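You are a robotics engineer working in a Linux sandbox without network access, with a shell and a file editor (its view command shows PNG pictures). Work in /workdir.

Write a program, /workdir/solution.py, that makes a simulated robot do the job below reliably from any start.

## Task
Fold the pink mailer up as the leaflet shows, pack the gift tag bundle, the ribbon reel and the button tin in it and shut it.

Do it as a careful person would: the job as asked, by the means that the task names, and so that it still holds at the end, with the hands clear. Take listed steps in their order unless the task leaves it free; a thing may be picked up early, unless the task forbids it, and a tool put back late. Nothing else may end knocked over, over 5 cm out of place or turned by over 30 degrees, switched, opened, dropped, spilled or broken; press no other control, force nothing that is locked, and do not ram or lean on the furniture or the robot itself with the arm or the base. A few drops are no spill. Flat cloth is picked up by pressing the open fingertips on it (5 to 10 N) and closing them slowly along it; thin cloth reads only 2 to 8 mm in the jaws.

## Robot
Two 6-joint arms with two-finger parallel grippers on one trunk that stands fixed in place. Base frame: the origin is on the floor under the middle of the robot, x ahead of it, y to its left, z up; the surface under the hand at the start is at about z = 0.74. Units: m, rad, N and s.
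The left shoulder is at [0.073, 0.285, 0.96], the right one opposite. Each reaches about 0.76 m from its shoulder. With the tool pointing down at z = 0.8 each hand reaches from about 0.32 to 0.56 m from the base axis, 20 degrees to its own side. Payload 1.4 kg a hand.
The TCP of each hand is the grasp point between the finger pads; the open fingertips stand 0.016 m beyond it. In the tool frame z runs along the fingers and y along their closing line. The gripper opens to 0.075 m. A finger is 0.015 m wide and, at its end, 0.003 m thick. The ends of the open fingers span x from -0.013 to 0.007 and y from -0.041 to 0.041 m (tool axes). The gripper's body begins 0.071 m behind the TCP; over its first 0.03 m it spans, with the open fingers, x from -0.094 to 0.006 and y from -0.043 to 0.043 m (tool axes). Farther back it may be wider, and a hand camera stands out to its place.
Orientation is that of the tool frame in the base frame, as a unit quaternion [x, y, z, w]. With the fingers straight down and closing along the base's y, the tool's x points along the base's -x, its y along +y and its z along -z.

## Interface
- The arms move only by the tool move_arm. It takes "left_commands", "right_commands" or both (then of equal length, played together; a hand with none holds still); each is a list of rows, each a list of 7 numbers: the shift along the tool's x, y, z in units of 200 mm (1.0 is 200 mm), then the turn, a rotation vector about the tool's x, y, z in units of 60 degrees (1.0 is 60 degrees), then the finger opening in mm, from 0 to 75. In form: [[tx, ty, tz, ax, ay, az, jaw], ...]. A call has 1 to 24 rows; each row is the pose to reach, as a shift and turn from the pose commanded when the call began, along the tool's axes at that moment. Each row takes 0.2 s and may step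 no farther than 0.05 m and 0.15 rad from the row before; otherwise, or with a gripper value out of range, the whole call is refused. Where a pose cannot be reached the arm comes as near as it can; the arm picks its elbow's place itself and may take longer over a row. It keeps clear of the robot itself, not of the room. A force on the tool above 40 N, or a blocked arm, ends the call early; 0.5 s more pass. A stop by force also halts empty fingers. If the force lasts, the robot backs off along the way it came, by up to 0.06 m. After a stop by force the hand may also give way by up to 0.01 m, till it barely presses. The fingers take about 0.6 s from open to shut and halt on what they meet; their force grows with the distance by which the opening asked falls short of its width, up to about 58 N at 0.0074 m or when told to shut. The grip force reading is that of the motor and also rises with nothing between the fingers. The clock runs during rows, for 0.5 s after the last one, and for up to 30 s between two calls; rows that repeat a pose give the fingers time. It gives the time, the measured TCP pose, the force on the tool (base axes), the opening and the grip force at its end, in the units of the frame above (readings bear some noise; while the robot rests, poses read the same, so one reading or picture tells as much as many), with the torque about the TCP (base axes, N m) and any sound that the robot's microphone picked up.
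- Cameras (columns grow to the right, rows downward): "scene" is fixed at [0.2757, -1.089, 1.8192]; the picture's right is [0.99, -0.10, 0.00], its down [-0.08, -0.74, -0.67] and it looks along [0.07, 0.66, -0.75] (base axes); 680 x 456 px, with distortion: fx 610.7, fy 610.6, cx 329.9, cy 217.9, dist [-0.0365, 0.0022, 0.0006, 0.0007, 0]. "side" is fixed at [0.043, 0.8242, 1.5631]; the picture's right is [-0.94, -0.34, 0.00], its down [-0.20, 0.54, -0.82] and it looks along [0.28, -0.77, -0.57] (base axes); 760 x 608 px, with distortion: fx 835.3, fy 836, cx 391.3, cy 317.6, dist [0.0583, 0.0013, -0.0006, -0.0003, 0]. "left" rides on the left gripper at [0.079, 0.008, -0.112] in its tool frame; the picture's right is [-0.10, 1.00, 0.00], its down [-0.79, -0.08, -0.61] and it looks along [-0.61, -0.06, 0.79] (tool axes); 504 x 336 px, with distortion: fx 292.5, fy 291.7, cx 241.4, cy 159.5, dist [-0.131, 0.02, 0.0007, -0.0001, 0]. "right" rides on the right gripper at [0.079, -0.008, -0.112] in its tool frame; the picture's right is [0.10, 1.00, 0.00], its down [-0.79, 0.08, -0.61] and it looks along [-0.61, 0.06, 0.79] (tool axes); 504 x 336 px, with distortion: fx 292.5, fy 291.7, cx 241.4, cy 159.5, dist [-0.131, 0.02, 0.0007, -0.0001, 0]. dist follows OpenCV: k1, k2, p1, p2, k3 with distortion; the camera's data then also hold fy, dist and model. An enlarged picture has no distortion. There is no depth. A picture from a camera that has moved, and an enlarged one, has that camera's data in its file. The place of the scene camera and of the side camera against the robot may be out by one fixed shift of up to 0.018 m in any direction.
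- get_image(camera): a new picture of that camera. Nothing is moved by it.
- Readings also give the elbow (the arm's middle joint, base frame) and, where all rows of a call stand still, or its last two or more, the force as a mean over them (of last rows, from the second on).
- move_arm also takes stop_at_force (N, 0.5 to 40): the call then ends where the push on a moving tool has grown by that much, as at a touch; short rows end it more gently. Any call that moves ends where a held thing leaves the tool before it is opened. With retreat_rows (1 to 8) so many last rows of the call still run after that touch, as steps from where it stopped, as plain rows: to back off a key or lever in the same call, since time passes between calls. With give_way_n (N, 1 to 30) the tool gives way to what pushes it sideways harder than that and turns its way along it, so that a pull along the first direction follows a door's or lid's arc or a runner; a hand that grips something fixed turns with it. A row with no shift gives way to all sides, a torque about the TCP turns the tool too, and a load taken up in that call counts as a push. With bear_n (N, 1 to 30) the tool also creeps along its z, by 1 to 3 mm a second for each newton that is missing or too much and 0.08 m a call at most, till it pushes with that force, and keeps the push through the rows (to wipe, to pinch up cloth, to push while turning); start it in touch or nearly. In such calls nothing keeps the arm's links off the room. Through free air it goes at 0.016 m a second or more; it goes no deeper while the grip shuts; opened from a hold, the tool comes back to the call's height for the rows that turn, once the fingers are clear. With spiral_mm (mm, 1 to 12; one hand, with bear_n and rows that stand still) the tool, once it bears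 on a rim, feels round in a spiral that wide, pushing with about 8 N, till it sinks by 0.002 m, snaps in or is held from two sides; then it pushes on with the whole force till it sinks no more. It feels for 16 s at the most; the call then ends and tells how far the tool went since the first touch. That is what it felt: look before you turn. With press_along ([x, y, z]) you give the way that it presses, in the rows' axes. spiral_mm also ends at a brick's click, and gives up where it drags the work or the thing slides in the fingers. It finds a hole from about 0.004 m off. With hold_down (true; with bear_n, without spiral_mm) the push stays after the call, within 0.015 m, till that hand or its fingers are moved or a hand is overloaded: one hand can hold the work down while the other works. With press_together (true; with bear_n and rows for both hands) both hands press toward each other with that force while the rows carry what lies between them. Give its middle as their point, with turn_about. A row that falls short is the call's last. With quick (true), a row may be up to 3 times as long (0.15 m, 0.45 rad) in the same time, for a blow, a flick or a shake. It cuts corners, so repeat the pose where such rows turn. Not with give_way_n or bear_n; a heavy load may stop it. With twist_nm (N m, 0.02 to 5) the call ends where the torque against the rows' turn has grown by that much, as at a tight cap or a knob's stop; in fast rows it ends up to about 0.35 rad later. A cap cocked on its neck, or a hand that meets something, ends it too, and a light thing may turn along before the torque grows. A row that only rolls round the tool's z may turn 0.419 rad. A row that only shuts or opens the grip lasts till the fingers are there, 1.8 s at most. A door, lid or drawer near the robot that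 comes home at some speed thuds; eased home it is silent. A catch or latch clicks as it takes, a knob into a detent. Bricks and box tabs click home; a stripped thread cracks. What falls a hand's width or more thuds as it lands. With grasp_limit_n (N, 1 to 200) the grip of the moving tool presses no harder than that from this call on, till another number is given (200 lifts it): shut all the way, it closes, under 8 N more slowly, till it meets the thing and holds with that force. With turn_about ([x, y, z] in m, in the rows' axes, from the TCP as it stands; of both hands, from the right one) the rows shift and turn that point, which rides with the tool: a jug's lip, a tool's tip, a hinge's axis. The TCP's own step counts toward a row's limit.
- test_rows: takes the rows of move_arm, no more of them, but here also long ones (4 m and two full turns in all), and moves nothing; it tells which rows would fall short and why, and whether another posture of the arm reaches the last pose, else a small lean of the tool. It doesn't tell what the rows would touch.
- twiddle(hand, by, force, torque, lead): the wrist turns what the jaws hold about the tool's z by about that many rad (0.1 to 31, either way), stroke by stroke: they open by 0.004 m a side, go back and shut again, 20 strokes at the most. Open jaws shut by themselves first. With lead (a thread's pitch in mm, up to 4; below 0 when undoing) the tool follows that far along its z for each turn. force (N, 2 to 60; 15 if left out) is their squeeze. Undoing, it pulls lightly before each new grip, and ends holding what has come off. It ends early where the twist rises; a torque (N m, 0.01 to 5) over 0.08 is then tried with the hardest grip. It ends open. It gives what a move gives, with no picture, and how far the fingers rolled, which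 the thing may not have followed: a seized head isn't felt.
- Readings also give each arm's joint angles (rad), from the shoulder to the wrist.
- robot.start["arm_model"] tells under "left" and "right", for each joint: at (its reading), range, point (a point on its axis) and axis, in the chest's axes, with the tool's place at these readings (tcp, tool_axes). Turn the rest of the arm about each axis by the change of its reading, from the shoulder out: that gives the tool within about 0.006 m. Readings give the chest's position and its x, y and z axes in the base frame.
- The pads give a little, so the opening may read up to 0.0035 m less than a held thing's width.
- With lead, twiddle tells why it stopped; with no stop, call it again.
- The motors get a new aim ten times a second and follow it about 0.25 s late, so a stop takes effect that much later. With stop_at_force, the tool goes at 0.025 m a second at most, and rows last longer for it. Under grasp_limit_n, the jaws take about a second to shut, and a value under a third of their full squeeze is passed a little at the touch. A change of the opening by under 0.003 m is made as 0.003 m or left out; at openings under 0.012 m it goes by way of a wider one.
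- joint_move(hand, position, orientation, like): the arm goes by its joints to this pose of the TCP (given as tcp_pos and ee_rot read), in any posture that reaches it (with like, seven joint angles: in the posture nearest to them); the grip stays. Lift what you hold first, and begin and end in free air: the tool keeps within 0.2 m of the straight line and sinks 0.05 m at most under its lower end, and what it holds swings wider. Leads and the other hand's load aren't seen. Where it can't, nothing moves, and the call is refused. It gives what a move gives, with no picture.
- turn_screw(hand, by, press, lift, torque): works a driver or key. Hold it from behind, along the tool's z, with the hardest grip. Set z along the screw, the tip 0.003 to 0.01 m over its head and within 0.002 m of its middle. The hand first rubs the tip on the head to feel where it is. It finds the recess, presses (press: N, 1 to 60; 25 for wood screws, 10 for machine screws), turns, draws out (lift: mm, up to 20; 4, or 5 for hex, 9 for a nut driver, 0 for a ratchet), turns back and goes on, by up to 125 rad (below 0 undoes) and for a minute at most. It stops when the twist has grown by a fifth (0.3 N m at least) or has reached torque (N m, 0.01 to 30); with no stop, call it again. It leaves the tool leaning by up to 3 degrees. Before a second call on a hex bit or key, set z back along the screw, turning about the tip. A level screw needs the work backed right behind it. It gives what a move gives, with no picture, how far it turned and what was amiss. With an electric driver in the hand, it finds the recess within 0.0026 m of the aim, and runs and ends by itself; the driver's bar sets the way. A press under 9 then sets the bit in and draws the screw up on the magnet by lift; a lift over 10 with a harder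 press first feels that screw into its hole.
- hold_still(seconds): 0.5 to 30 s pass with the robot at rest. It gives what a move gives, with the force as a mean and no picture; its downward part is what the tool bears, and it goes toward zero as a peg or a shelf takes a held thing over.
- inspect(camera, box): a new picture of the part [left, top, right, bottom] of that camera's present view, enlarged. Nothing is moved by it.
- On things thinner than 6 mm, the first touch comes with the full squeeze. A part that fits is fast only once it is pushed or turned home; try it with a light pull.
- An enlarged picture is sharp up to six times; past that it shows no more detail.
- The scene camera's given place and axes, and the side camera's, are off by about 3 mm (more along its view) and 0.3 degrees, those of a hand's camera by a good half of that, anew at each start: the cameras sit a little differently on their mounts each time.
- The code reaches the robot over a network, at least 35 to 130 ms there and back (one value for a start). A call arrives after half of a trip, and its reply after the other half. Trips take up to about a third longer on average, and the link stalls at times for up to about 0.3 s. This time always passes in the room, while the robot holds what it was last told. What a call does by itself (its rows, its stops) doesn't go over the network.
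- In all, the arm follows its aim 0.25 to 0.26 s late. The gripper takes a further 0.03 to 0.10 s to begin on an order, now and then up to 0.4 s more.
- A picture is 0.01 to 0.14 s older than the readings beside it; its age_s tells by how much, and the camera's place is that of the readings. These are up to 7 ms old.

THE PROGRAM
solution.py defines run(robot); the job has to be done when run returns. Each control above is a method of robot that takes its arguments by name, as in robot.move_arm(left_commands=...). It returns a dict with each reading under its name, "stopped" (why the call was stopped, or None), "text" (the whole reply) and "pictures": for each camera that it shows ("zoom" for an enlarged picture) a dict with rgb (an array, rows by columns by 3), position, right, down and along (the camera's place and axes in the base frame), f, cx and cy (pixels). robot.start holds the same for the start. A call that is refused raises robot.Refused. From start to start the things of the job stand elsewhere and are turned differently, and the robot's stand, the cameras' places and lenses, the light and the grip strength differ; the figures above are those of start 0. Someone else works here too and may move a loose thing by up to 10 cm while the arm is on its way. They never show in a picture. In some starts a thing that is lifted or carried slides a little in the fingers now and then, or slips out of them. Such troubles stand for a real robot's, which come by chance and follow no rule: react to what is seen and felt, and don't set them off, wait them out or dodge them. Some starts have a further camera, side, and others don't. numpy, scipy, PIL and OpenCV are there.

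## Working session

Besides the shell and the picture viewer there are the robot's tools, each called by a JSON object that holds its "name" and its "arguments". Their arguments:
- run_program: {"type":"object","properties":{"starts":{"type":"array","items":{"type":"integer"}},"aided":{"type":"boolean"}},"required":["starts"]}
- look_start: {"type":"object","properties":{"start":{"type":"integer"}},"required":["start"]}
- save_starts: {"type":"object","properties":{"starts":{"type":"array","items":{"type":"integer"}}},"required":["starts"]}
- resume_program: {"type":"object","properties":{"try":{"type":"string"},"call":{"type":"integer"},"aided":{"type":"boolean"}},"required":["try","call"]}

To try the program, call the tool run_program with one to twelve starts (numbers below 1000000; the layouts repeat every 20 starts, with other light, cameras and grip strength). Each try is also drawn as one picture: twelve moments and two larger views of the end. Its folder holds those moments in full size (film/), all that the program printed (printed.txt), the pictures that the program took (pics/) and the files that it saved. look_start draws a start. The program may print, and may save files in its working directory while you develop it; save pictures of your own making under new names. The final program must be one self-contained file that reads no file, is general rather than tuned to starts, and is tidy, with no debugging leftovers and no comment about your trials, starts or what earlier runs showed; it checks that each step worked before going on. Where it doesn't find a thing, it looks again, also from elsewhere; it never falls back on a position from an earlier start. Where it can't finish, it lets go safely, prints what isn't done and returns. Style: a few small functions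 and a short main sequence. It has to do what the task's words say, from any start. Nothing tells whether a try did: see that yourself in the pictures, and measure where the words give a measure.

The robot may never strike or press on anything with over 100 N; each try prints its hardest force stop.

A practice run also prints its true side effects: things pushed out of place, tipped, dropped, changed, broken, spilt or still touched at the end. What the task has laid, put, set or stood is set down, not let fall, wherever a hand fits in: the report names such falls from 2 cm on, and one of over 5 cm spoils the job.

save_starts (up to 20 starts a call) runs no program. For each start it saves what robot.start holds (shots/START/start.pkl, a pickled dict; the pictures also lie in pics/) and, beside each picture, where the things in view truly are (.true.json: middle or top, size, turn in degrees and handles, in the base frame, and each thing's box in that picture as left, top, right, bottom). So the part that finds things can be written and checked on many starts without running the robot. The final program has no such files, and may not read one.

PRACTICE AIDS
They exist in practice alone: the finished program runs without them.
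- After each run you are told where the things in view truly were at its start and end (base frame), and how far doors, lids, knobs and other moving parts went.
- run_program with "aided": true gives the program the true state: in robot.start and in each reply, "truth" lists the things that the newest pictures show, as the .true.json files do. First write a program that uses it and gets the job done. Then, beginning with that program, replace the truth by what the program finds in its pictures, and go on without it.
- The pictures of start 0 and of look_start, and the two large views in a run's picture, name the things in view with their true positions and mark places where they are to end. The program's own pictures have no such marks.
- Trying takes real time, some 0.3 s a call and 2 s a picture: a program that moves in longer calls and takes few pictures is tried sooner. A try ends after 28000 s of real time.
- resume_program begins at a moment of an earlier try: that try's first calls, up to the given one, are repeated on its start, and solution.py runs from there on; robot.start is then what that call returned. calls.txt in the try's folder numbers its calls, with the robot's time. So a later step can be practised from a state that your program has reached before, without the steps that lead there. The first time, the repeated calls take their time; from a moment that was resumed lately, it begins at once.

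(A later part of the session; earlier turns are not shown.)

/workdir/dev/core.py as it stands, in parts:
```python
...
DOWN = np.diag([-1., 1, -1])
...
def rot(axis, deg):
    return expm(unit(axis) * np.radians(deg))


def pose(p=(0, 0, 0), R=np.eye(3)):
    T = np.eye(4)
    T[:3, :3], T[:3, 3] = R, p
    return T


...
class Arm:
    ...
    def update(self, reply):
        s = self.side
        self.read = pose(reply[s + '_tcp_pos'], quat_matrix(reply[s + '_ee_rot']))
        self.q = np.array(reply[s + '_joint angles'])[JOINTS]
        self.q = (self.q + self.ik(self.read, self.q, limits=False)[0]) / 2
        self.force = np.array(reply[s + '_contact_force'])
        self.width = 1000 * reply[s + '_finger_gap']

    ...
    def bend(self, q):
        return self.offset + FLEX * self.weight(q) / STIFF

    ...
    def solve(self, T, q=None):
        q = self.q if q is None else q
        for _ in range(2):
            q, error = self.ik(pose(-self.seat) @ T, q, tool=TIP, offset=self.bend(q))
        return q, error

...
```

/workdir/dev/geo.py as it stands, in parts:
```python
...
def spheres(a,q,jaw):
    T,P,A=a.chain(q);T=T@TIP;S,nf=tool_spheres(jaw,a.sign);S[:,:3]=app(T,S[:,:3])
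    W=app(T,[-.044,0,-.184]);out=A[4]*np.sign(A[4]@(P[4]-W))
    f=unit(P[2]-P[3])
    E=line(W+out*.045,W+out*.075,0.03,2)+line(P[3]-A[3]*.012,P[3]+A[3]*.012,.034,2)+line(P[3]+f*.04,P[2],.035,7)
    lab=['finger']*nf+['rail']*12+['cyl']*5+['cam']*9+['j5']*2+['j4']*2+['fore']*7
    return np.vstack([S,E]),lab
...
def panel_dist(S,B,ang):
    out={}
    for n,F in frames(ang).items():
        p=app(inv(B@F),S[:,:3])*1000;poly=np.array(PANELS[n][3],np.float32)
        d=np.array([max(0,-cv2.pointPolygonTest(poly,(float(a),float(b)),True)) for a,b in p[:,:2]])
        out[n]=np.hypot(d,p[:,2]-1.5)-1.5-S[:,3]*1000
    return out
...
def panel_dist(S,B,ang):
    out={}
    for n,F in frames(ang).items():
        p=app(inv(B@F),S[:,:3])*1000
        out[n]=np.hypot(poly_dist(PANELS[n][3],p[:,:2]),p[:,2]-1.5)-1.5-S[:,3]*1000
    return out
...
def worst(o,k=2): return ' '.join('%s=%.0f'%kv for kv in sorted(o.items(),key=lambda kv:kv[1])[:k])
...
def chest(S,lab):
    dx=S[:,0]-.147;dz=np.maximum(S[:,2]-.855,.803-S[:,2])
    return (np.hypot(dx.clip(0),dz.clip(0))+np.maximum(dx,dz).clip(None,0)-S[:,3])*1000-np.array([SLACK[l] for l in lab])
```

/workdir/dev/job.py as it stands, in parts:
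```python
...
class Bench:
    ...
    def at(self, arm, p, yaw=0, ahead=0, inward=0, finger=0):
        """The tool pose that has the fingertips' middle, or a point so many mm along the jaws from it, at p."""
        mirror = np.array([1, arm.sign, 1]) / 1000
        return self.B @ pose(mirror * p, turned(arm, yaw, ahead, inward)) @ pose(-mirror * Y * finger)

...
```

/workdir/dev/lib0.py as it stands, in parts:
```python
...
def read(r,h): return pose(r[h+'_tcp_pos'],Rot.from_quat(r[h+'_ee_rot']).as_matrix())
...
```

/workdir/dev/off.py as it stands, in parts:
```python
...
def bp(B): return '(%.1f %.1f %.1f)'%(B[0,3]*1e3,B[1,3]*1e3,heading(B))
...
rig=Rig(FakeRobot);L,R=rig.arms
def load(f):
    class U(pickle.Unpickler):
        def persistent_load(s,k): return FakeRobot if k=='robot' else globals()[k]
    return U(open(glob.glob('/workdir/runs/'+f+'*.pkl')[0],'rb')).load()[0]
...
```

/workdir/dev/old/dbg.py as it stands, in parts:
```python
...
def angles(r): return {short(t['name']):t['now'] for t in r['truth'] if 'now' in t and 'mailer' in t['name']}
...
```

View /workdir/runs/073_start20/film.png

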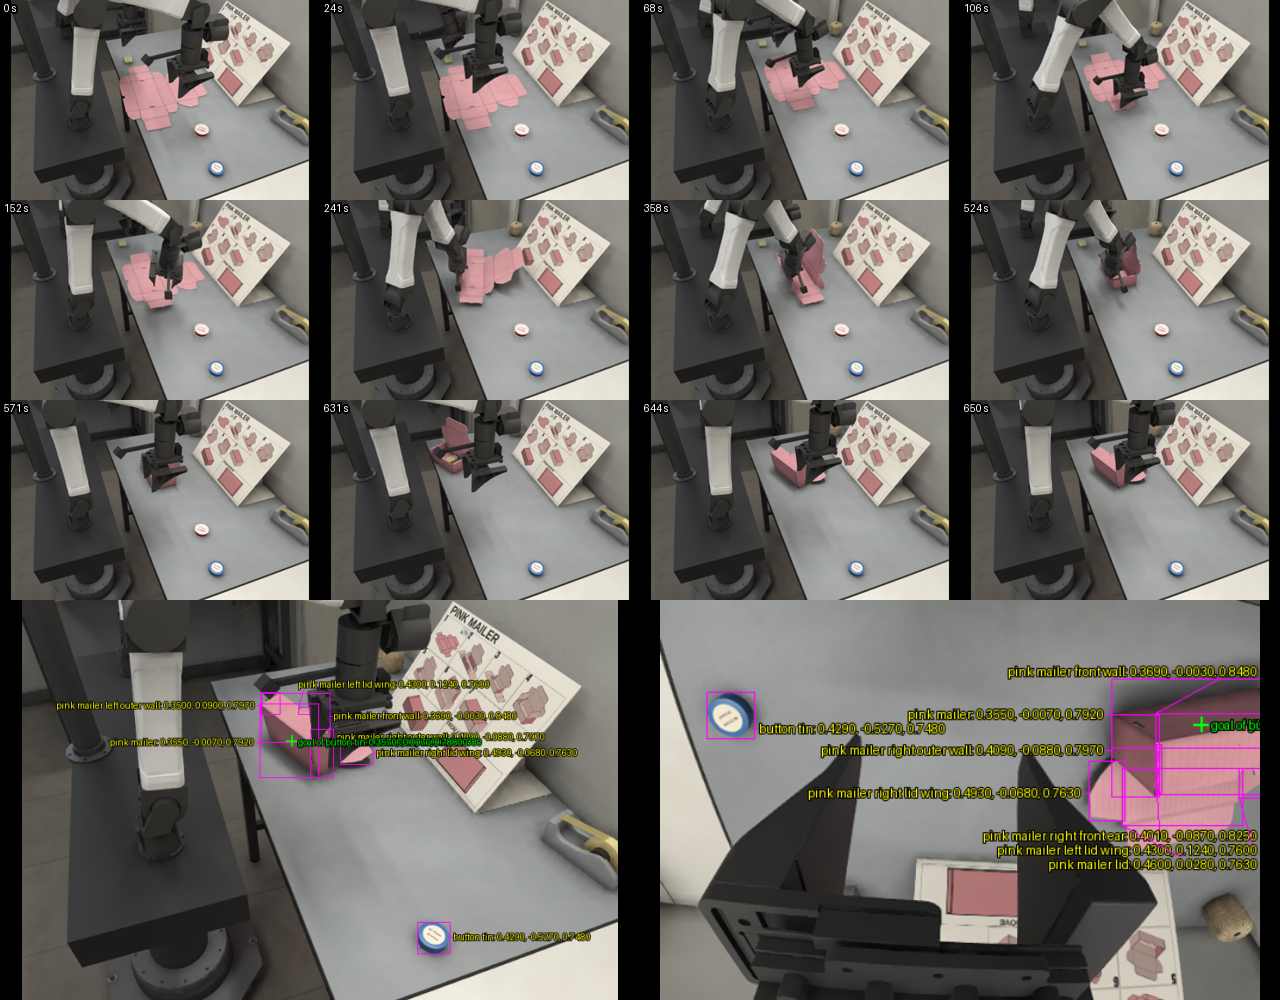

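```bash
cd /workdir/runs; awk '/pack the things/{f=1} f' 073_start29/log.txt | grep -v "stops so far" | cut -c1-170 | tail -22; ls 073_start20/pics | tail -60 | tr '\n' ' '; cat ../dev/off.py ../dev/dry.py ../dev/geo.py
```

```text
 519 ~stow:1412 R (4 51 9) e(2 5 3) F(2 5 -2) w59.0
 520 ~stow:1413 R (-37 33 102) e(-1 -1 0) F(4 4 -2) w59.0
 521 ~stow:1414 R (-35 42 122) e(1 6 2) F(-2 -6 -0) w59.0
 522 thing stow reel 0.15 False (257.0 -99.0 57) z-732
 535 look stow/look (185.7 -262.1 17.1) moved(-75.1 -158.6 33.9) err(182.3 -107.2 -47.7) base=0/124
 540 thing find reel 0.55 False (257.0 -99.0 57) z-732
 540 thing find tin 0.88 (498.0 -326.0 0.0) (510.0 -323.0 -154) z8
 541 ~stow:1390 L (346 642 233) e(-0 3 3) F(-6 -2 -4) w70.2
 541 ~stow:1390 R (81 -223 233) e(-2 -1 3) F(-5 6 -4) w69.9
 545 thing find reel 0.52 False (257.0 -99.0 57) z-732
 546 ~stow:1390 L (265 375 230) e(-3 -5 -0) F(-5 5 -3) w70.2
 546 ~stow:1390 R (160 43 233) e(-2 7 3) F(-8 0 -4) w69.9
 550 thing find reel 0.56 False (257.0 -99.0 57) z-732
 551 ~stow:1390 L (302 496 226) e(-0 1 -4) F(7 -3 2) w70.2
 551 ~stow:1390 R (127 -80 231) e(1 -2 1) F(6 -1 2) w69.9
 555 thing find reel 0.54 False (257.0 -99.0 57) z-732
 556 ~stow:1390 L (380 736 233) e(4 2 3) F(-7 -4 -3) w70.2
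 556 ~stow:1390 R (54 -321 232) e(0 -3 2) F(-4 6 -3) w69.9
 560 thing find reel 0.48 False (257.0 -99.0 57) z-732
 561 ~stow:1390 L (302 494 230) e(-1 -1 -0) F(-6 3 -3) w70.2
 561 ~stow:1390 R (125 -76 233) e(-2 3 3) F(-4 0 -2) w69.9
 563 FAILED the ribbon reel is not in sight @ pack/stow/find t=700 real=1158 
532_zoom.json 532_zoom.png 533_left.json 533_left.png 534_right.json 534_right.png 536_scene.json 536_scene.png 537_side.json 537_side.png 538_left.json 538_left.png 539_right.json 539_right.png 541_left.json 541_left.png 543_scene.json 543_scene.png 544_side.json 544_side.png 545_left.json 545_left.png 546_right.json 546_right.png 548_scene.json 548_scene.png 549_side.json 549_side.png 550_left.json 550_left.png 551_right.json 551_right.png 553_scene.json 553_scene.png 554_side.json 554_side.png 555_left.json 555_left.png 556_right.json 556_right.png 558_scene.json 558_scene.png 559_side.json 559_side.png 560_left.json 560_left.png 561_right.json 561_right.png 563_scene.json 563_scene.png 564_side.json 564_side.png 565_left.json 565_left.png 566_right.json 566_right.png 568_scene.json 568_scene.png 569_side.json 569_side.png import pickle,sys,glob,time
for f in('core','box','vis','items','cal','job','main','geo'): exec(compile(open('/workdir/dev/%s.py'%f).read(),f+'.py','exec'))
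np.set_printoptions(suppress=True, linewidth=170, precision=2)
def bp(B): return '(%.1f %.1f %.1f)'%(B[0,3]*1e3,B[1,3]*1e3,heading(B))
class FakeRobot:
    start=pickle.load(open('/workdir/shots/1/start.pkl','rb'));Refused=KeyError
    def hold_still(seconds): pass
rig=Rig(FakeRobot);L,R=rig.arms
def load(f):
    class U(pickle.Unpickler):
        def persistent_load(s,k): return FakeRobot if k=='robot' else globals()[k]
    return U(open(glob.glob('/workdir/runs/'+f+'*.pkl')[0],'rb')).load()[0]
def slab(a,q,jaw):
    S,lab=spheres(a,q,jaw);h=(np.hypot(np.maximum(S[:,0]-.15,0),np.maximum(np.abs(S[:,2]-.895)-.025,0))-S[:,3])*1000
    return round(h.min()),lab[h.argmin()],(S[h.argmin()]*1000).round()
# offline dry run: python3 dry.py foot [first step] ; reports the least clearances per routine
exec(open('/workdir/dev/off.py').read())
import traceback,collections
FOOT=float(sys.argv[1]);EDGE=FOOT-.405
REP=collections.OrderedDict();SWEPT=[];ROWS=[0]
Arm.lag=lambda s,q:np.zeros((2,6))
FLEX=FLEX*0
_plan=Arm.plan
def plan(s,path,push):
    s.real=_plan(s,path,0*push);return _plan(s,path,push)
Arm.plan=plan
def who():
    n=[f.name for f in traceback.extract_stack() if f.filename in('job.py','main.py','cal.py') and f.name not in('<lambda>','until','fold','stroke')]
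    return '/'.join(n[-2:]) if n[-1] in('stand_by','pinch','release','slide','bend','step_aside','roll') else n[-1]
def play(self,commands,jaws={},carry=False,**o):
    w=who();rep=REP.setdefault(w,{});n=len(next(iter(commands.values())));ROWS[0]+=n+2.5
    for i in range(n):
        for a,q in commands.items():
            a.qc=q[i];r=a.real[min(i,len(a.real)-1)] if a.real else a.q;step=np.degrees(np.abs(r-a.q).max());rep['jump']=min(rep.get('jump',(99,))[0],30-step),a.tag
            a.q=r;a.jaw=jaws[a][i] if a in jaws else a.jaw;a.width=max(a.jaw,3 if 'stow' not in w else job.thing-1.5);a.read=a.cmd=a.fk(a.q)
        if i%2 and i<n-1: continue
        SS={a:spheres(a,a.q,a.jaw) for a in self.arms}
        def note(k,v,txt):
            if v<rep.get(k,(1e9,))[0]: rep[k]=(v,txt+(' '+str((app(inv(job.B),a.tip()[:3,3])*1000).round()) if k in('slab','leaf') else ''))
        CC={a:spheres(a,a.qc,a.jaw)[0] for a in self.arms};d,p,r=min(clearance(SS[L][0],SS[R][0]),clearance(CC[L],CC[R]));note('arms',d*1000-22,SS[L][1][p]+'/'+SS[R][1][r])
        for a in commands:
            S,lab=SS[a];lab=np.array(lab);m=np.degrees(np.minimum(a.qc-a.range[:,0],a.range[:,1]-a.qc));note('joint',m.min(),a.tag+'J%d'%(m.argmin()+1))
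            note('askew',10-np.degrees(gap(a.tip(),a.goal)[1]) if i==n-1 else 99,a.tag)
            h=np.where(lab!='finger',(S[:,2]-S[:,3]-.74)*1000,999);note('table',h.min()-10,a.tag+lab[h.argmin()])
            h=np.minimum(chest(S,lab),chest(CC[a],lab));note('slab',h.min(),a.tag+lab[h.argmin()])
            h=((FOOT-S[:,0])*.883+(S[:,2]-.74)*.47-S[:,3])*1000;note('leaf',h.min(),a.tag+lab[h.argmin()])
            SWEPT.append(S[S[:,2]-S[:,3]<.74+.030])
            if o.get('_free') or w.endswith(('stand_by','step_aside')):
                for pn,d in panel_dist(S,job.B,job.angles).items():
                    if not w.endswith('stand_by') or i>0: note('box',d.min(),a.tag+lab[d.argmin()]+':'+pn)
        if job.angles['front']>0 and w!='fold_front':
            P=np.concatenate([app(job.B@T,RIMS[k][0]) for k,T in frames(job.angles).items()]);note('boxleaf',(((FOOT-P[:,0])*.883+(P[:,2]-.74)*.47)*1000).min(),'')
            P=P[P[:,2]<.76];SWEPT.append(np.c_[P[::3],np.zeros(len(P[::3]))]);note('edge',(job.B[0,3]-EDGE)*1000-30,'')
    for a in commands: a.real=[]
    return True
Rig.play=play
_move=Rig.move
def move(self,paths,*a,**k):
    if k.get('free'): k['_free']=True
    return _move(self,paths,*a,**k)
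Rig.move=move
Rig.settle=lambda *a,**k:None
Rig.clicks=property(lambda s:time.time(),lambda s,v:None)
Eyes.measure=lambda s,B,angles,before,loose:(B,dict(angles))
Eyes.sight=lambda s,a:None
Eyes.calibrate=lambda s:np.zeros(0)
Eyes.align=Eyes.around=lambda *a:None
find_mailer=lambda *a:pose([float(sys.argv[2]) if len(sys.argv)>2 else EDGE+.1,float(sys.argv[3]) if len(sys.argv)>3 else -.05,TABLE],rot(Z,float(sys.argv[4]) if len(sys.argv)>4 else 15))
find_leaflet=lambda c:FOOT
job=Job(FakeRobot);L,R=job.rig.arms;job.B=find_mailer()
WORLD={n:pose([x,y,TABLE],rot(Z,t)) for n,(x,y,t) in zip(THINGS,((EDGE+.2,.35,40),(EDGE+.1,-.36,0),(EDGE+.22,-.42,0)))};IN=set()
find_thing=lambda c,n,*a,**k:WORLD[n]
Eyes.hand=lambda *a:None
_stow,_shove=Job.stow,Job.shove
def stow(s,n,v):
    s.thing=THINGS[n][0];T=WORLD[n];_stow(s,n,v)
    if WORLD[n] is T: IN.add(n)
def shove(s,a,n,T,t): print('shove',n,T[:2,3],t);_shove(s,a,n,T,t);WORLD[n]=pose([*t,TABLE],T[:3,:3])
Job.stow,Job.shove=stow,shove
SW={}
try:
    for name,f in job.steps():
        SWEPT.clear();f();SW[name]=np.concatenate(SWEPT)
except Failed as e: print('FAILED',e,[f.name for f in traceback.extract_tb(e.__traceback__)])
for w,rep in REP.items():
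    s=' '.join('%s=%.0f(%s)'%(k,*v) for k,v in rep.items() if v[0]<dict(joint=9,askew=5,jump=10).get(k,15))
    if s: print('%-26s'%w,s)
print('rows',ROWS[0],'->',ROWS[0]*.2,'s')
pickle.dump(SW,open('/tmp/swept_%s.pkl'%sys.argv[1],'wb'))
def line(a,b,r,n): return [[*(np.array(a,float)+(np.array(b,float)-a)*s),r] for s in np.linspace(0,1,n)]
def tool_spheres(jaw,sign):
    S=[]
    for s in(1,-1):
        for z in(1.5,5,9,14,20,27,35,44,54,64,73):
            r=np.interp(z,[0,28,55,75],[3,6.5,15,22])/2;back=np.interp(z,[0,28,55,66,73],[-7.5,-31,-55,-70,-98]);y=s*(jaw/2+r)
            S+=line([6-r,y,-z],[back+r,y,-z],r,int((6-back)/(2.2*r))+2)
    nf=len(S)
    for x in(-82,-57,-31,-6):
        for y in(-30,0,30): S.append([x,y,-95,13])
    S+=line([-44,0,-125],[-44,0,-195],29,4)+[[-84,0,-118,15]]+line([-10,0,-144],[80,8*sign,-144],6,8)+[[88,8*sign,-142,17]]
    return np.array(S)/1000,nf
def spheres(a,q,jaw):
    T,P,A=a.chain(q);T=T@TIP;S,nf=tool_spheres(jaw,a.sign);S[:,:3]=app(T,S[:,:3])
    W=app(T,[-.044,0,-.184]);out=A[4]*np.sign(A[4]@(P[4]-W))
    f=unit(P[2]-P[3])
    E=line(W+out*.045,W+out*.075,0.03,2)+line(P[3]-A[3]*.012,P[3]+A[3]*.012,.034,2)+line(P[3]+f*.04,P[2],.035,7)
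    lab=['finger']*nf+['rail']*12+['cyl']*5+['cam']*9+['j5']*2+['j4']*2+['fore']*7
    return np.vstack([S,E]),lab
def clearance(S1,S2):
    D=np.linalg.norm(S1[:,None,:3]-S2[None,:,:3],axis=2)-S1[:,None,3]-S2[None,:,3]
    i,j=np.unravel_index(D.argmin(),D.shape);return D[i,j],i,j
def panel_dist(S,B,ang):
    out={}
    for n,F in frames(ang).items():
        p=app(inv(B@F),S[:,:3])*1000;poly=np.array(PANELS[n][3],np.float32)
        d=np.array([max(0,-cv2.pointPolygonTest(poly,(float(a),float(b)),True)) for a,b in p[:,:2]])
        out[n]=np.hypot(d,p[:,2]-1.5)-1.5-S[:,3]*1000
    return out
def check(rig,B,poses,ang={},label='',near=12):
    """poses {arm:(T,jaw)}"""
    SS={};s=label
    for a,(T,jaw) in poses.items():
        q,e=a.ik(T,np.radians([-40*a.sign,50,90,40,90,0]),tool=TIP);S,lab=spheres(a,q,jaw);SS[a]=S
        s+=' | %s'%a.side[0].upper()
        if e[0]>.001 or e[1]>.02: s+=' UNREACH(%.0fmm %.0fdeg)'%(e[0]*1e3,np.degrees(e[1]))
        m=np.degrees(np.minimum(q-a.range[:,0],a.range[:,1]-q));
        if m.min()<18: s+=' J%d:%.0f'%(m.argmin()+1,m.min())
        h=(S[:,2]-S[:,3]-.74)*1000;h[:lab.index('rail')//2][:8]=99;k=[i for i in range(len(S)) if lab[i]!='finger'];i=k[h[k].argmin()]
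        if h[i]<30: s+=' table:%s %.0f'%(lab[i],h[i])
        d=(np.hypot(np.maximum(S[:,0]-.15,0),np.maximum(np.abs(S[:,2]-.895)-.025,0))-S[:,3])*1000
        if d.min()<35: s+=' slab:%s %.0f'%(lab[d.argmin()],d.min())
        for n,d in panel_dist(S,B,ang).items():
            i=d.argmin()
            if d[i]<near: s+=' %s:%s@%.0f %.0f'%(n,lab[i],-1000*app(inv(T),S[i,:3])[2],d[i])
    if len(SS)==2:
        d,i,j=clearance(*SS.values());s+=' || arms %.0f %s/%s'%(d*1000,lab[i],lab[j])
    print(s)
def margin(a,T):
    """least joint margin in degrees (negative: beyond), ignoring limits in IK"""
    q0,_=a.ik(T,np.radians([-40*a.sign,50,90,40,90,0]),tool=TIP)
    q,e=a.ik(T,q0,limits=False,tool=TIP)
    if e[0]>.002 or e[1]>.03: return -99
    return np.degrees(np.minimum(q-a.range[:,0],a.range[:,1]-q)).min()
def poly_dist(poly,p):
    a=np.array(poly,float);b=np.roll(a,-1,0);d=b-a
    t=(((p[:,None]-a)*d).sum(2)/(d*d).sum(1).clip(1e-9)).clip(0,1)
    D=np.linalg.norm(p[:,None]-a-t[...,None]*d,axis=2).min(1)
    return np.where(within(poly,p/1000),0,D)
def panel_dist(S,B,ang):
    out={}
    for n,F in frames(ang).items():
        p=app(inv(B@F),S[:,:3])*1000
        out[n]=np.hypot(poly_dist(PANELS[n][3],p[:,:2]),p[:,2]-1.5)-1.5-S[:,3]*1000
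    return out
FOOT=.61
def scores(a,T,jaw,B,ang,work=(),other=None,skip=()):
    """named clearances; the work panels may be touched by the fingertip only"""
    q,e=a.ik(T,np.radians([-40*a.sign,50,90,40,90,0]),tool=TIP)
    if e[0]>.001 or e[1]>.02: return {'ik':-50-np.degrees(e[1])}
    S,lab=spheres(a,q,jaw);lab=np.array(lab);depth=-1000*app(inv(T),S[:,:3])[:,2]
    m=np.degrees(np.minimum(q-a.range[:,0],a.range[:,1]-q));o={'J%d'%(m.argmin()+1):m.min()*1.5-8}
    body=lab!='finger'
    o['table']=((S[:,2]-S[:,3]-.74)*1000)[body].min()-20
    o['slab']=((np.hypot(np.maximum(S[:,0]-.15,0),np.maximum(np.abs(S[:,2]-.895)-.025,0))-S[:,3])*1000).min()-30
    o['leaf']=(((FOOT-S[:,0])*.883+(S[:,2]-.74)*.47-S[:,3])*1000).min()-10
    for n,d in panel_dist(S,B,ang).items():
        if n in skip: continue
        if n in work: d=np.where(depth>12,d+12*(1-depth/60).clip(0),99)
        o[n+':'+lab[d.argmin()]]=d.min()
    if other is not None:
        d,i,j=clearance(S,other);o['arm:'+lab[i]]=d*1000-22
    return o
def worst(o,k=2): return ' '.join('%s=%.0f'%kv for kv in sorted(o.items(),key=lambda kv:kv[1])[:k])
def body(a,T,jaw): return spheres(a,a.ik(T,np.radians([-40*a.sign,50,90,40,90,0]),tool=TIP)[0],jaw)[0]
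SLACK={'finger':20,'rail':11,'cyl':16,'cam':14,'j5':15,'j4':15,'fore':15}
def chest(S,lab):
    dx=S[:,0]-.147;dz=np.maximum(S[:,2]-.855,.803-S[:,2])
    return (np.hypot(dx.clip(0),dz.clip(0))+np.maximum(dx,dz).clip(None,0)-S[:,3])*1000-np.array([SLACK[l] for l in lab])
```

```bash
cd /workdir/runs; sed -n '470,480p' 073_start20/calls.txt | cut -c1-400; echo; sed -n '436,444p' 073_start29/calls.txt | cut -c1-400; ls 073_start20/pics | grep -E "^(4[5-9][0-9])" | grep png | tr '\n' ' '
```

```text
470 606.7 s move_arm
471 611.9 s move_arm
472 612.9 s move_arm
473 613.9 s move_arm
474 617.7 s move_arm
475 618.9 s move_arm
476 621.3 s move_arm
477 622.6 s move_arm
478 622.7 s get_image
479 625.8 s move_arm
480 625.9 s inspect

436 579.5 s move_arm
437 579.6 s get_image
438 580.8 s move_arm
439 581.8 s move_arm
440 583.2 s move_arm
441 585.1 s move_arm
442 586.0 s move_arm
443 587.2 s move_arm
444 588.8 s move_arm
450_zoom.png 451_zoom.png 452_left.png 453_right.png 455_scene.png 456_side.png 457_left.png 458_right.png 460_left.png 475_left.png 477_zoom.png 478_zoom.png 479_left.png 480_right.png 482_scene.png 483_side.png 484_left.png 485_right.png 487_right.png 495_right.png 497_zoom.png 498_zoom.png 499_left.png 
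```

```bash
cd /workdir; cat > /tmp/a.py <<'E'
exec(open('/workdir/dev/off.py').read())
job=load('073_start20/ck5_404');L,R=job.rig.arms
print(bp(job.B),{k:round(v) for k,v in job.angles.items()})
def rep(a,T,jaw,label):
    q,e=a.solve(T,a.rest);S,lab=spheres(a,q+a.bend(q),jaw);S[:,:3]+=a.seat
    o={n+':'+lab[d.argmin()]:d.min() for n,d in panel_dist(S,job.B,job.angles).items() if n!='base'}
    m=np.degrees(np.minimum(q-a.range[:,0],a.range[:,1]-q))
    print(label,a.tag,np.degrees(q).round(),'J%d:%.0f'%(m.argmin()+1,m.min()),'%.1f'%(e[0]*1e3),worst(o,4))
for a in(L,R):
  for v in(53,46,-45,-52):
    for z in(86,40,6.5):
        rep(a,job.at(a,(2,v*a.sign,z),90,0,20),49,'v%d z%d'%(v,z))
  for v in(0,46,-45): rep(a,job.at(a, (-36, v * a.sign + 10, 120), 90, 0, 10),59,'look %d'%v)
  rep(a,job.at(a,(2,0,6.5),0,33,0),36,'tag')
print(np.degrees(L.range))
E
python3 /tmp/a.py
```

```text
(423.2 0.2 0.3) {'base': 0, 'front': 89, 'back': 89, 'lid': 2, 'flap': 1, 'front earL': 90, 'back earL': 90, 'outerL': 90, 'topL': 90, 'innerL': 90, 'wingL': -8, 'front earR': 90, 'back earR': 90, 'outerR': 90, 'topR': 90, 'innerR': 90, 'wingR': 2}
v53 z86 L [ 32.  36.  88.  44.  72. -52.] J4:44 0.0 flap:finger=1 lid:finger=2 wingL:finger=6 back:finger=36
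v53 z40 L [ 32.  40.  92.  36.  72. -52.] J4:52 0.0 lid:finger=2 flap:j5=4 wingL:finger=5 innerL:finger=19
v53 z6 L [ 32.  44.  94.  30.  72. -52.] J4:58 0.0 flap:j5=-21 lid:finger=3 wingL:finger=5 topL:finger=7
v46 z86 L [ 33.  36.  87.  45.  72. -51.] J4:43 0.0 flap:finger=1 lid:finger=2 wingL:finger=10 back:finger=36
v46 z40 L [ 33.  41.  91.  36.  72. -51.] J4:52 0.0 lid:finger=2 flap:rail=5 wingL:rail=7 back:finger=19
v46 z6 L [ 33.  44.  93.  30.  72. -51.] J4:58 0.0 flap:j5=-20 lid:finger=3 wingL:rail=7 back:finger=10
v-45 z86 L [ 42.  49.  65.  51.  74. -42.] J4:37 0.0 flap:finger=2 lid:finger=2 wingR:finger=13 back:finger=36
v-45 z40 L [ 42.  52.  70.  43.  74. -42.] J4:45 0.0 wingR:finger=2 lid:finger=2 flap:rail=6 back:finger=19
v-45 z6 L [ 42.  55.  73.  38.  74. -42.] J4:50 0.0 flap:j5=-16 wingR:finger=2 lid:finger=3 back:finger=10
v-52 z86 L [ 42.  50.  63.  52.  75. -41.] J4:36 0.0 flap:finger=2 lid:finger=2 wingR:finger=10 back:finger=36
v-52 z40 L [ 42.  53.  68.  44.  75. -41.] J4:44 0.0 wingR:finger=1 lid:finger=2 flap:rail=6 back:finger=19
v-52 z6 L [ 42.  56.  71.  38.  75. -41.] J4:50 0.0 flap:j5=-15 wingR:finger=2 lid:finger=3 innerR:finger=7
look 0 L [ 43.  38.  75.  59.  82. -42.] J4:29 0.0 flap:finger=34 lid:finger=45 front:finger=64 wingR:finger=66
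look 46 L [ 38.  32.  86.  55.  81. -47.] J4:33 0.0 flap:finger=34 lid:finger=45 wingL:finger=50 front:finger=64
look -45 L [ 47.  47.  61.  64.  82. -38.] J4:24 0.0 flap:finger=34 lid:finger=45 wingR:finger=51 front:finger=64
tag L [ 45.  42. 101.  11. 112.  44.] J5:66 0.0 lid:finger=4 front:finger=12 flap:rail=25 back:finger=35
v53 z86 R [ 42.  52.  61.  55.  74. -49.] J4:33 0.0 flap:finger=2 lid:finger=2 wingL:finger=10 back:finger=36
v53 z40 R [ 42.  55.  66.  46.  74. -49.] J4:42 0.0 lid:finger=2 wingL:finger=3 flap:rail=6 innerL:finger=19
v53 z6 R [ 42.  58.  68.  41.  74. -49.] J4:47 0.0 flap:j5=-15 lid:finger=3 wingL:finger=3 innerL:finger=6
v46 z86 R [ 41.  51.  63.  54.  74. -50.] J4:34 0.0 flap:finger=2 lid:finger=2 wingL:finger=12 back:finger=36
v46 z40 R [ 41.  54.  68.  46.  74. -50.] J4:42 0.0 lid:finger=2 wingL:finger=3 flap:rail=6 back:finger=19
v46 z6 R [ 41.  57.  71.  40.  74. -50.] J4:48 0.0 flap:j5=-16 lid:finger=3 wingL:finger=3 back:finger=10
v-45 z86 R [ 32.  38.  85.  47.  72. -59.] J4:41 0.0 flap:finger=1 lid:finger=2 wingR:finger=11 back:finger=36
v-45 z40 R [ 32.  42.  89.  39.  72. -59.] J4:49 0.0 lid:finger=2 flap:j5=4 wingR:rail=8 back:finger=19
v-45 z6 R [ 32.  46.  91.  33.  72. -59.] J4:55 0.0 flap:j5=-21 lid:finger=3 wingR:rail=8 back:finger=10
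v-52 z86 R [ 31.  37.  86.  47.  72. -60.] J4:41 0.0 flap:finger=1 lid:finger=2 wingR:finger=7 back:finger=36
v-52 z40 R [ 31.  42.  90.  38.  72. -60.] J4:50 0.0 lid:finger=2 flap:j5=4 wingR:finger=5 back:finger=19
v-52 z6 R [ 31.  45.  92.  33.  72. -60.] J4:55 0.0 flap:j5=-21 lid:finger=3 wingR:finger=6 innerR:finger=8
look 0 R [ 42.  40.  74.  61.  81. -50.] J4:27 0.0 flap:finger=34 lid:finger=45 front:finger=64 wingL:finger=66
look 46 R [ 46.  48.  59.  66.  82. -46.] J4:22 0.0 flap:finger=34 lid:finger=45 wingL:finger=51 front:finger=64
look -45 R [ 38.  33.  85.  57.  81. -55.] J4:31 0.0 flap:finger=34 lid:finger=45 wingR:finger=50 front:finger=64
tag R [ 44.  43. 100.  12. 111.  37.] J5:67 0.0 lid:finger=4 front:finger=12 flap:rail=25 back:finger=35
[[-148.  173.]
 [ -88.  118.]
 [   2.  175.]
 [ -88.   88.]
 [   2.  178.]
 [-118.  118.]]
```

```bash
cd /workdir; cat > /tmp/a.py <<'E'
exec(open('/workdir/dev/off.py').read())
import itertools
job=load('073_start20/ck5_404');L,R=job.rig.arms
job.angles.update(front=90,back=90,lid=0,flap=0,wingL=0,wingR=0)
def P(a,u,v,z,yaw,pitch,roll): return job.B@pose(np.array([u,v*a.sign,z])/1000,rot(Z,-a.sign*yaw)@rot(X,roll*a.sign)@rot(-Y,pitch)@DOWN)
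def rep(a,T,jaw):
    q,e=a.solve(T,a.rest)
    if e[0]>.001 or e[1]>.02: return {'ik':-50}
    S,lab=spheres(a,q+a.bend(q),jaw);S[:,:3]+=a.seat
    o={n+':'+lab[d.argmin()]:d.min() for n,d in panel_dist(S,job.B,job.angles).items() if n!='base' and 'ear' not in n and 'outer' not in n}
    m=np.degrees(np.minimum(q-a.range[:,0],a.range[:,1]-q));o['J%d'%(m.argmin()+1)]=m.min()
    o['slab']=chest(spheres(a,q,jaw)[0],lab).min()
    return o
for v in(48,-48):
  res=[]
  for yaw,pitch,roll in itertools.product((45,60,75,90,105,120),(15,25,35),(-10,0,10)):
    best=None
    for u in(-10,-3,4):
      o=rep(R,P(R,u,v,6.5,yaw,pitch,roll),58);s=min(o.values())
      if best is None or s>best[0]: best=(s,yaw,pitch,roll,u,worst(o,4))
    res.append(best)
  print('v',v)
  for r in sorted(res)[::-1][:8]: print(r)
res=[]
for yaw,pitch,u in itertools.product((-20,-10,0,10,20),(30,35,40,45),(-8,-3,2)):
    o=rep(R,P(R,u,0,6.5,yaw,pitch,0),46);res.append((min(o.values()),yaw,pitch,u,worst(o,4)))
for r in sorted(res)[::-1][:8]: print(r)
E
time python3 /tmp/a.py
```

```text
v 48
(np.float64(-4.705925898078295), 75, 15, 10, 4, 'flap:j5=-5 lid:finger=-4 front:finger=-2 back:finger=11')
(np.float64(-5.9723538894220995), 90, 15, 10, -3, 'front:finger=-6 flap:j5=0 innerR:finger=15 topR:finger=15')
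(np.float64(-6.02736904870529), 120, 15, 10, -10, 'front:finger=-6 flap:j5=-4 innerR:finger=-4 topR:finger=-3')
(np.float64(-6.053793989980651), 60, 35, 0, -10, 'innerR:finger=-6 topR:finger=-6 front:finger=-6 lid:finger=-0')
(np.float64(-6.150465935465577), 75, 25, 10, 4, 'front:finger=-6 lid:finger=2 innerR:finger=4 topR:finger=4')
(np.float64(-6.324804100586748), 60, 35, 10, -10, 'topR:finger=-6 front:finger=-6 innerR:finger=-6 lid:finger=17')
(np.float64(-6.407038184549442), 90, 25, 10, 4, 'flap:j5=-6 front:finger=-2 innerR:finger=4 topR:finger=4')
(np.float64(-6.551005694794012), 75, 35, 10, -10, 'front:finger=-7 innerR:finger=-6 topR:finger=-6 lid:finger=22')
v -48
(np.float64(-0.9765855518556847), 90, 15, 10, 4, 'front:finger=-1 innerL:finger=2 topL:finger=2 lid:finger=9')
(np.float64(-1.1434539418699403), 105, 15, 10, 4, 'front:finger=-1 flap:j5=3 innerL:finger=4 topL:finger=4')
(np.float64(-2.3528090132574846), 90, 25, 10, 4, 'front:finger=-2 flap:j5=2 lid:finger=8 back:finger=12')
(np.float64(-3.8889405092215252), 90, 35, 10, 4, 'front:finger=-4 flap:j5=0 topR:cam=3 lid:finger=7')
(np.float64(-4.2030763466910805), 75, 35, 0, -3, 'front:finger=-4 flap:j5=-4 lid:finger=-4 topR:cam=1')
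(np.float64(-4.37668365566163), 90, 15, 0, -10, 'flap:j5=-4 front:finger=-2 innerL:finger=5 topL:finger=5')
(np.float64(-5.592973022573428), 105, 25, 10, -3, 'flap:j5=-6 front:finger=-5 wingR:cam=7 lid:cam=8')
(np.float64(-5.723307442195582), 60, 35, 0, -10, 'front:finger=-6 lid:finger=-0 innerL:finger=10 topL:finger=10')
(np.float64(7.472794120270182), 0, 35, 2, 'lid:finger=7 front:finger=9 flap:rail=29 back:finger=36')
(np.float64(5.792498708533241), 0, 30, -8, 'front:finger=6 lid:finger=8 flap:rail=29 wingR:finger=40')
(np.float64(4.663818489544752), 0, 35, -3, 'front:finger=5 lid:finger=12 flap:finger=33 back:finger=41')
(np.float64(3.008555433869292), 0, 30, -3, 'lid:finger=3 front:finger=10 flap:cyl=24 back:finger=36')
(np.float64(2.30511709057126), 0, 40, 2, 'front:finger=2 lid:finger=17 flap:finger=34 back:finger=41')
(np.float64(2.0824527217774236), 10, 35, 2, 'lid:finger=2 front:finger=5 flap:rail=25 back:finger=31')
(np.float64(2.0801019914849466), -10, 35, 2, 'lid:finger=2 front:finger=5 flap:rail=25 back:finger=31')
(np.float64(1.72479724293156), -10, 30, -8, 'front:finger=2 lid:finger=3 flap:rail=25 back:finger=36')
real	0m3.285s
user	0m3.363s
sys	0m0.077s
```

```bash
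cd /workdir/runs; for s in 20 26 33 35; do echo == $s; awk '/fold the side walls/{f=1} f' 073_start$s/log.txt | grep -v "stops so far" | grep -E "snap|look|HEARD|~fold_side|STOP" | cut -c1-150 | head -32; done
```

```text
== 20
 303 ~fold_side:1145 R (86 -98 75) e(-2 2 -3) F(12 -1 -3) w0.0
 304 ~fold_side:1145 R (51 -101 85) e(4 -1 -0) F(9 -2 -3) w0.0
 305 ~fold_side:1145 R (43 -185 84) e(1 0 -1) F(7 -3 -2) w0.0
 310 look right_back/look (419.9 -1.7 -0.7) err(0.5 0.1 0.6) back=89/90
 311 ~fold_side:1149 R (-9 -223 18) e(-3 1 -4) F(1 -1 3) w0.0
 312 ~fold_side:1150 R (-1 -219 4) e(5 -0 -0) F(-0 -2 3) w0.0
 314 ~fold_side:1151 R (-9 -73 25) e(-5 5 -1) F(-5 -4 3) w47.5
 316 snap roll oR=90 tR=98 iR=33 (1.5 2.9 1.4)
 317 STOP lock_tab/roll stopped in row 6 (right hand): the held thing left the tool;
 318 ~fold_side:1157 R (-5 -85 14) e(1 4 4) F(3 6 0) w10.2
 320 snap roll oR=90 tR=71 iR=109 (1.5 3.9 1.4)
 320 ~fold_side:1157 R (-5 -85 14) e(1 4 4) F(3 6 0) w10.2
 322 snap roll oR=90 tR=71 iR=109 (1.5 3.9 1.4)
 323 ~fold_side:1157 R (-4 -89 13) e(2 1 3) F(-1 3 4) w9.1
 324 ~fold_side:1157 R (-5 -87 13) e(1 2 4) F(-5 -5 3) w9.3
 325 HEARD fold_side/lock_tab heard click
 325 ~fold_side:1157 R (-8 -89 5) e(-2 1 -4) F(0 -0 12) w9.3
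 326 ~fold_side:1157 R (-6 -88 7) e(-0 2 -2) F(1 0 -5) w9.3
 327 ~fold_side:1157 R (-8 -91 8) e(-2 -1 -1) F(2 1 -4) w24.3
 328 ~fold_side:1158 R (-4 -87 95) e(2 2 1) F(-1 0 -4) w24.3
 329 ~fold_side:1160 R (-2 -87 69) e(-2 -2 -3) F(0 -0 2) w0.0
 330 ~fold_side:1160 R (2 -85 71) e(2 1 -1) F(-1 -0 -4) w0.0
 331 ~fold_side:1160 R (-1 -84 71) e(-1 1 -1) F(-1 0 -4) w0.0
 332 ~fold_side:1160 R (-1 -86 72) e(-1 -1 -0) F(1 2 -4) w0.0
 333 ~fold_side:1160 R (3 -83 60) e(3 2 1) F(1 0 3) w0.0
 334 ~fold_side:1160 R (-0 -85 57) e(-0 0 -0) F(-3 -1 17) w0.0
 335 ~fold_side:1160 R (4 -84 113) e(4 2 3) F(-1 1 -4) w0.0
 348 look seat_tab/look (422.7 0.0 0.0) err(0.3 0.8 0.4) back=88/88 oR=89/? tR=67/? iR=71/98
 355 look hold/look (421.5 0.5 0.1) err(0.1 0.3 0.5) front=92/? back=88/? tR=90/82 iR=90/98
 366 look hold/look (424.1 -0.6 -0.0) err(-0.3 1.2 0.3) back=88/89 tR=90/82 iR=90/98
 367 ~fold_side:1149 L (-9 226 18) e(-3 2 -4) F(1 1 2) w0.0
 368 ~fold_side:1150 L (-3 222 2) e(3 3 -2) F(0 3 4) w0.0
== 26
 256 ~fold_side:1145 R (88 -99 74) e(-0 1 -4) F(10 -0 -3) w0.0
 257 ~fold_side:1145 R (52 -102 86) e(5 -2 1) F(5 -2 -2) w0.0
 258 ~fold_side:1145 R (46 -187 85) e(3 -2 0) F(8 -2 -3) w0.0
 263 look right_back/look (416.1 1.2 -0.7) err(1.0 0.5 -0.3) back=89/90
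 264 ~fold_side:1149 R (-6 -227 22) e(-0 -3 -0) F(1 -2 3) w0.0
 265 ~fold_side:1150 R (-4 -220 6) e(2 -1 2) F(0 -0 3) w0.0
 267 ~fold_side:1151 R (-8 -74 24) e(-4 4 -2) F(-4 -2 3) w45.4
 269 snap roll oR=84 tR=9 iR=121 (-1.0 0.5 1.3)
 270 ~fold_side:1157 R (-5 -87 10) e(1 2 -1) F(4 5 -4) w11.0
 272 snap roll oR=91 tR=52 iR=125 (-0.0 1.6 1.3)
 273 ~fold_side:1157 R (-6 -90 9) e(0 -0 -1) F(1 4 -5) w8.8
 274 ~fold_side:1157 R (-8 -89 9) e(-2 0 0) F(-4 -5 2) w9.1
 275 ~fold_side:1157 R (-9 -90 7) e(-3 -0 -2) F(-2 -1 12) w9.1
 276 ~fold_side:1157 R (-6 -91 9) e(-0 -1 -0) F(-4 -3 -1) w9.1
 277 ~fold_side:1157 R (-5 -89 10) e(1 0 1) F(-2 -2 1) w24.2
 278 ~fold_side:1157 R (-5 -89 9) e(1 1 -1) F(4 6 0) w10.4
 280 snap roll oR=91 tR=54 iR=123 (0.0 -0.4 1.3)
 281 ~fold_side:1157 R (-5 -90 9) e(1 -1 -1) F(3 5 0) w9.0
 282 ~fold_side:1157 R (-8 -90 9) e(-2 -0 -0) F(-5 -5 2) w9.1
 283 ~fold_side:1157 R (-10 -90 7) e(-4 -0 -2) F(-1 -1 12) w9.1
 284 ~fold_side:1157 R (-7 -91 9) e(-1 -1 -0) F(-3 -3 0) w9.1
 285 ~fold_side:1157 R (-6 -89 10) e(-0 0 1) F(-2 -1 2) w24.2
 286 ~fold_side:1157 R (-5 -90 10) e(1 0 -1) F(4 4 -4) w10.9
 288 snap roll oR=90 tR=54 iR=123 (-1.0 -0.5 0.3)
 289 ~fold_side:1157 R (-6 -90 10) e(0 -1 -1) F(2 5 -5) w9.0
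 290 ~fold_side:1157 R (-9 -90 9) e(-3 -1 0) F(-4 -4 2) w9.1
 291 ~fold_side:1157 R (-10 -91 5) e(-4 -1 -4) F(-4 -2 12) w9.1
 292 ~fold_side:1157 R (-7 -91 7) e(-1 -1 -2) F(-0 1 -3) w9.1
 293 ~fold_side:1157 R (-4 -88 8) e(2 1 -1) F(2 2 -3) w24.2
 294 ~fold_side:1158 R (-3 -86 98) e(3 3 4) F(1 -1 -2) w24.2
 295 ~fold_side:1160 R (-3 -86 72) e(-3 -0 -0) F(1 -1 3) w0.0
 296 ~fold_side:1160 R (4 -84 73) e(4 1 1) F(-2 -0 3) w0.0
== 33
 297 ~fold_side:1145 R (86 -98 73) e(-2 2 -4) F(11 -2 -3) w0.0
 298 ~fold_side:1145 R (53 -101 86) e(6 -1 1) F(7 -2 -2) w0.0
 299 ~fold_side:1145 R (47 -186 84) e(3 -1 -1) F(8 -3 -3) w0.0
 304 look right_back/look (419.3 -0.6 -0.5) err(0.7 0.3 0.8) back=90/90
 305 ~fold_side:1149 R (-5 -225 22) e(1 -1 0) F(0 -1 2) w0.0
 306 ~fold_side:1150 R (-2 -221 6) e(4 -2 2) F(0 -2 3) w0.0
 308 ~fold_side:1151 R (6 -74 44) e(9 4 18) F(-7 -10 13) w47.0
 310 snap roll oR=78 tR=1 iR=117 (1.2 5.7 2.2)
 311 ~fold_side:1157 R (19 -65 46) e(25 25 36) F(-0 -1 8) w39.4
 313 snap roll oR=81 tR=-8 iR=125 (9.2 17.8 4.2)
 314 ~fold_side:1157 R (18 -64 45) e(24 25 34) F(-2 -5 13) w38.0
 315 ~fold_side:1157 R (18 -66 45) e(24 24 34) F(-5 -5 14) w32.9
 316 ~fold_side:1157 R (21 -67 45) e(26 23 35) F(-0 1 9) w32.0
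 318 snap roll oR=86 tR=-13 iR=132 (9.2 16.8 4.2)
 319 ~fold_side:1157 R (19 -67 44) e(25 23 33) F(-5 -5 14) w29.5
 320 ~fold_side:1157 R (19 -67 44) e(25 23 33) F(-4 -2 14) w29.3
 321 ~fold_side:1157 R (-1 -84 13) e(4 6 3) F(4 7 -3) w11.7
 323 snap roll oR=91 tR=51 iR=126 (2.2 5.8 0.2)
 324 ~fold_side:1157 R (-3 -87 12) e(3 2 2) F(3 7 -0) w8.8
 325 ~fold_side:1157 R (-4 -86 13) e(2 3 4) F(-5 -4 2) w9.7
 326 ~fold_side:1157 R (-9 -90 5) e(-3 -0 -4) F(-1 1 10) w9.5
 327 ~fold_side:1157 R (-5 -87 7) e(1 2 -2) F(4 4 -4) w9.5
 328 ~fold_side:1157 R (-5 -88 9) e(1 2 0) F(4 4 -4) w24.5
 329 ~fold_side:1158 R (-7 -93 95) e(-1 -4 1) F(-1 0 -5) w24.7
 330 ~fold_side:1160 R (-2 -86 71) e(-2 -0 -1) F(-0 2 3) w0.0
 331 ~fold_side:1160 R (3 -84 73) e(3 2 1) F(0 1 3) w0.0
 332 ~fold_side:1160 R (-2 -86 71) e(-2 -1 -1) F(-0 1 -1) w0.0
 333 ~fold_side:1160 R (2 -84 72) e(2 2 0) F(1 0 1) w0.0
 334 ~fold_side:1160 R (3 -83 61) e(3 2 2) F(-0 1 3) w0.0
 335 ~fold_side:1160 R (-2 -85 56) e(-2 0 -1) F(1 1 15) w0.0
 336 ~fold_side:1160 R (3 -84 113) e(3 2 3) F(-2 -0 -4) w0.0
 341 look seat_tab/look (419.8 1.5 -0.2) err(0.1 0.3 0.0) back=87/87 oR=48/? tR=42/32 iR=71/79
== 35
 335 ~fold_side:1145 R (83 -100 70) e(-2 -0 -8) F(11 -1 -3) w0.0
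 336 ~fold_side:1145 R (51 -101 83) e(4 -1 -3) F(10 -2 -2) w0.0
 337 ~fold_side:1145 R (45 -184 81) e(2 1 -4) F(8 -2 -3) w0.0
 342 look right_back/look (421.8 1.2 0.3) err(0.2 0.3 0.3) back=90/90
 343 ~fold_side:1149 R (-10 -227 15) e(-4 -3 -7) F(0 -2 3) w0.0
 344 ~fold_side:1150 R (-6 -222 -1) e(0 -3 -5) F(-4 -1 5) w0.0
 346 ~fold_side:1151 R (9 -73 43) e(12 5 17) F(-6 -12 17) w46.7
 348 snap roll oR=76 tR=4 iR=116 (5.8 7.7 2.7)
 349 ~fold_side:1157 R (18 -68 48) e(24 21 38) F(-1 -3 12) w36.5
 351 snap roll oR=79 tR=-3 iR=122 (13.9 16.6 3.7)
 352 ~fold_side:1157 R (17 -68 46) e(23 21 36) F(-9 -8 19) w35.1
 353 ~fold_side:1157 R (17 -69 46) e(23 21 35) F(-8 -8 19) w30.2
 354 ~fold_side:1157 R (22 -68 48) e(27 22 37) F(-1 -2 11) w30.2
 356 snap roll oR=83 tR=-7 iR=128 (13.9 16.6 3.7)
 357 ~fold_side:1157 R (20 -69 46) e(26 21 35) F(-6 -7 16) w28.1
 358 ~fold_side:1157 R (20 -69 46) e(26 21 35) F(-5 -5 17) w28.1
 359 ~fold_side:1157 R (23 -67 42) e(29 23 32) F(2 2 6) w31.9
 361 snap roll oR=85 tR=-7 iR=135 (13.9 16.6 3.7)
 362 ~fold_side:1157 R (21 -73 38) e(27 17 28) F(-3 0 12) w12.4
 363 ~fold_side:1157 R (8 -77 20) e(14 13 9) F(1 1 4) w24.3
 364 ~fold_side:1158 R (-4 -89 97) e(2 1 1) F(-1 -0 -3) w24.0
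 365 ~fold_side:1160 R (-3 -85 69) e(-3 0 -3) F(-2 1 2) w0.0
 366 ~fold_side:1160 R (2 -85 70) e(2 1 -2) F(4 3 -1) w0.0
 367 ~fold_side:1160 R (-0 -86 70) e(-0 -1 -2) F(6 4 -3) w0.0
 368 ~fold_side:1160 R (-1 -86 70) e(-1 -1 -2) F(4 2 -3) w0.0
 369 ~fold_side:1160 R (1 -84 58) e(1 1 -1) F(1 1 4) w0.0
 370 ~fold_side:1160 R (-17 -94 39) e(-17 -8 -18) F(1 0 7) w0.0
 371 ~fold_side:1160 R (4 -85 110) e(4 1 0) F(0 1 -3) w0.0
 384 look seat_tab/look (418.1 -0.2 -0.9) err(0.5 0.9 0.1) back=85/87 oR=39/? tR=40/8 iR=43/76
 385 ~fold_side:1153 R (-7 -159 102) e(-1 1 -3) F(6 1 -2) w45.4
 387 STOP fold_side/roll stopped in row 4 (right hand): the held thing left the tool;
 388 ~fold_side:1154 R (4 -69 41) e(7 9 15) F(-6 -6 11) w46.4
```

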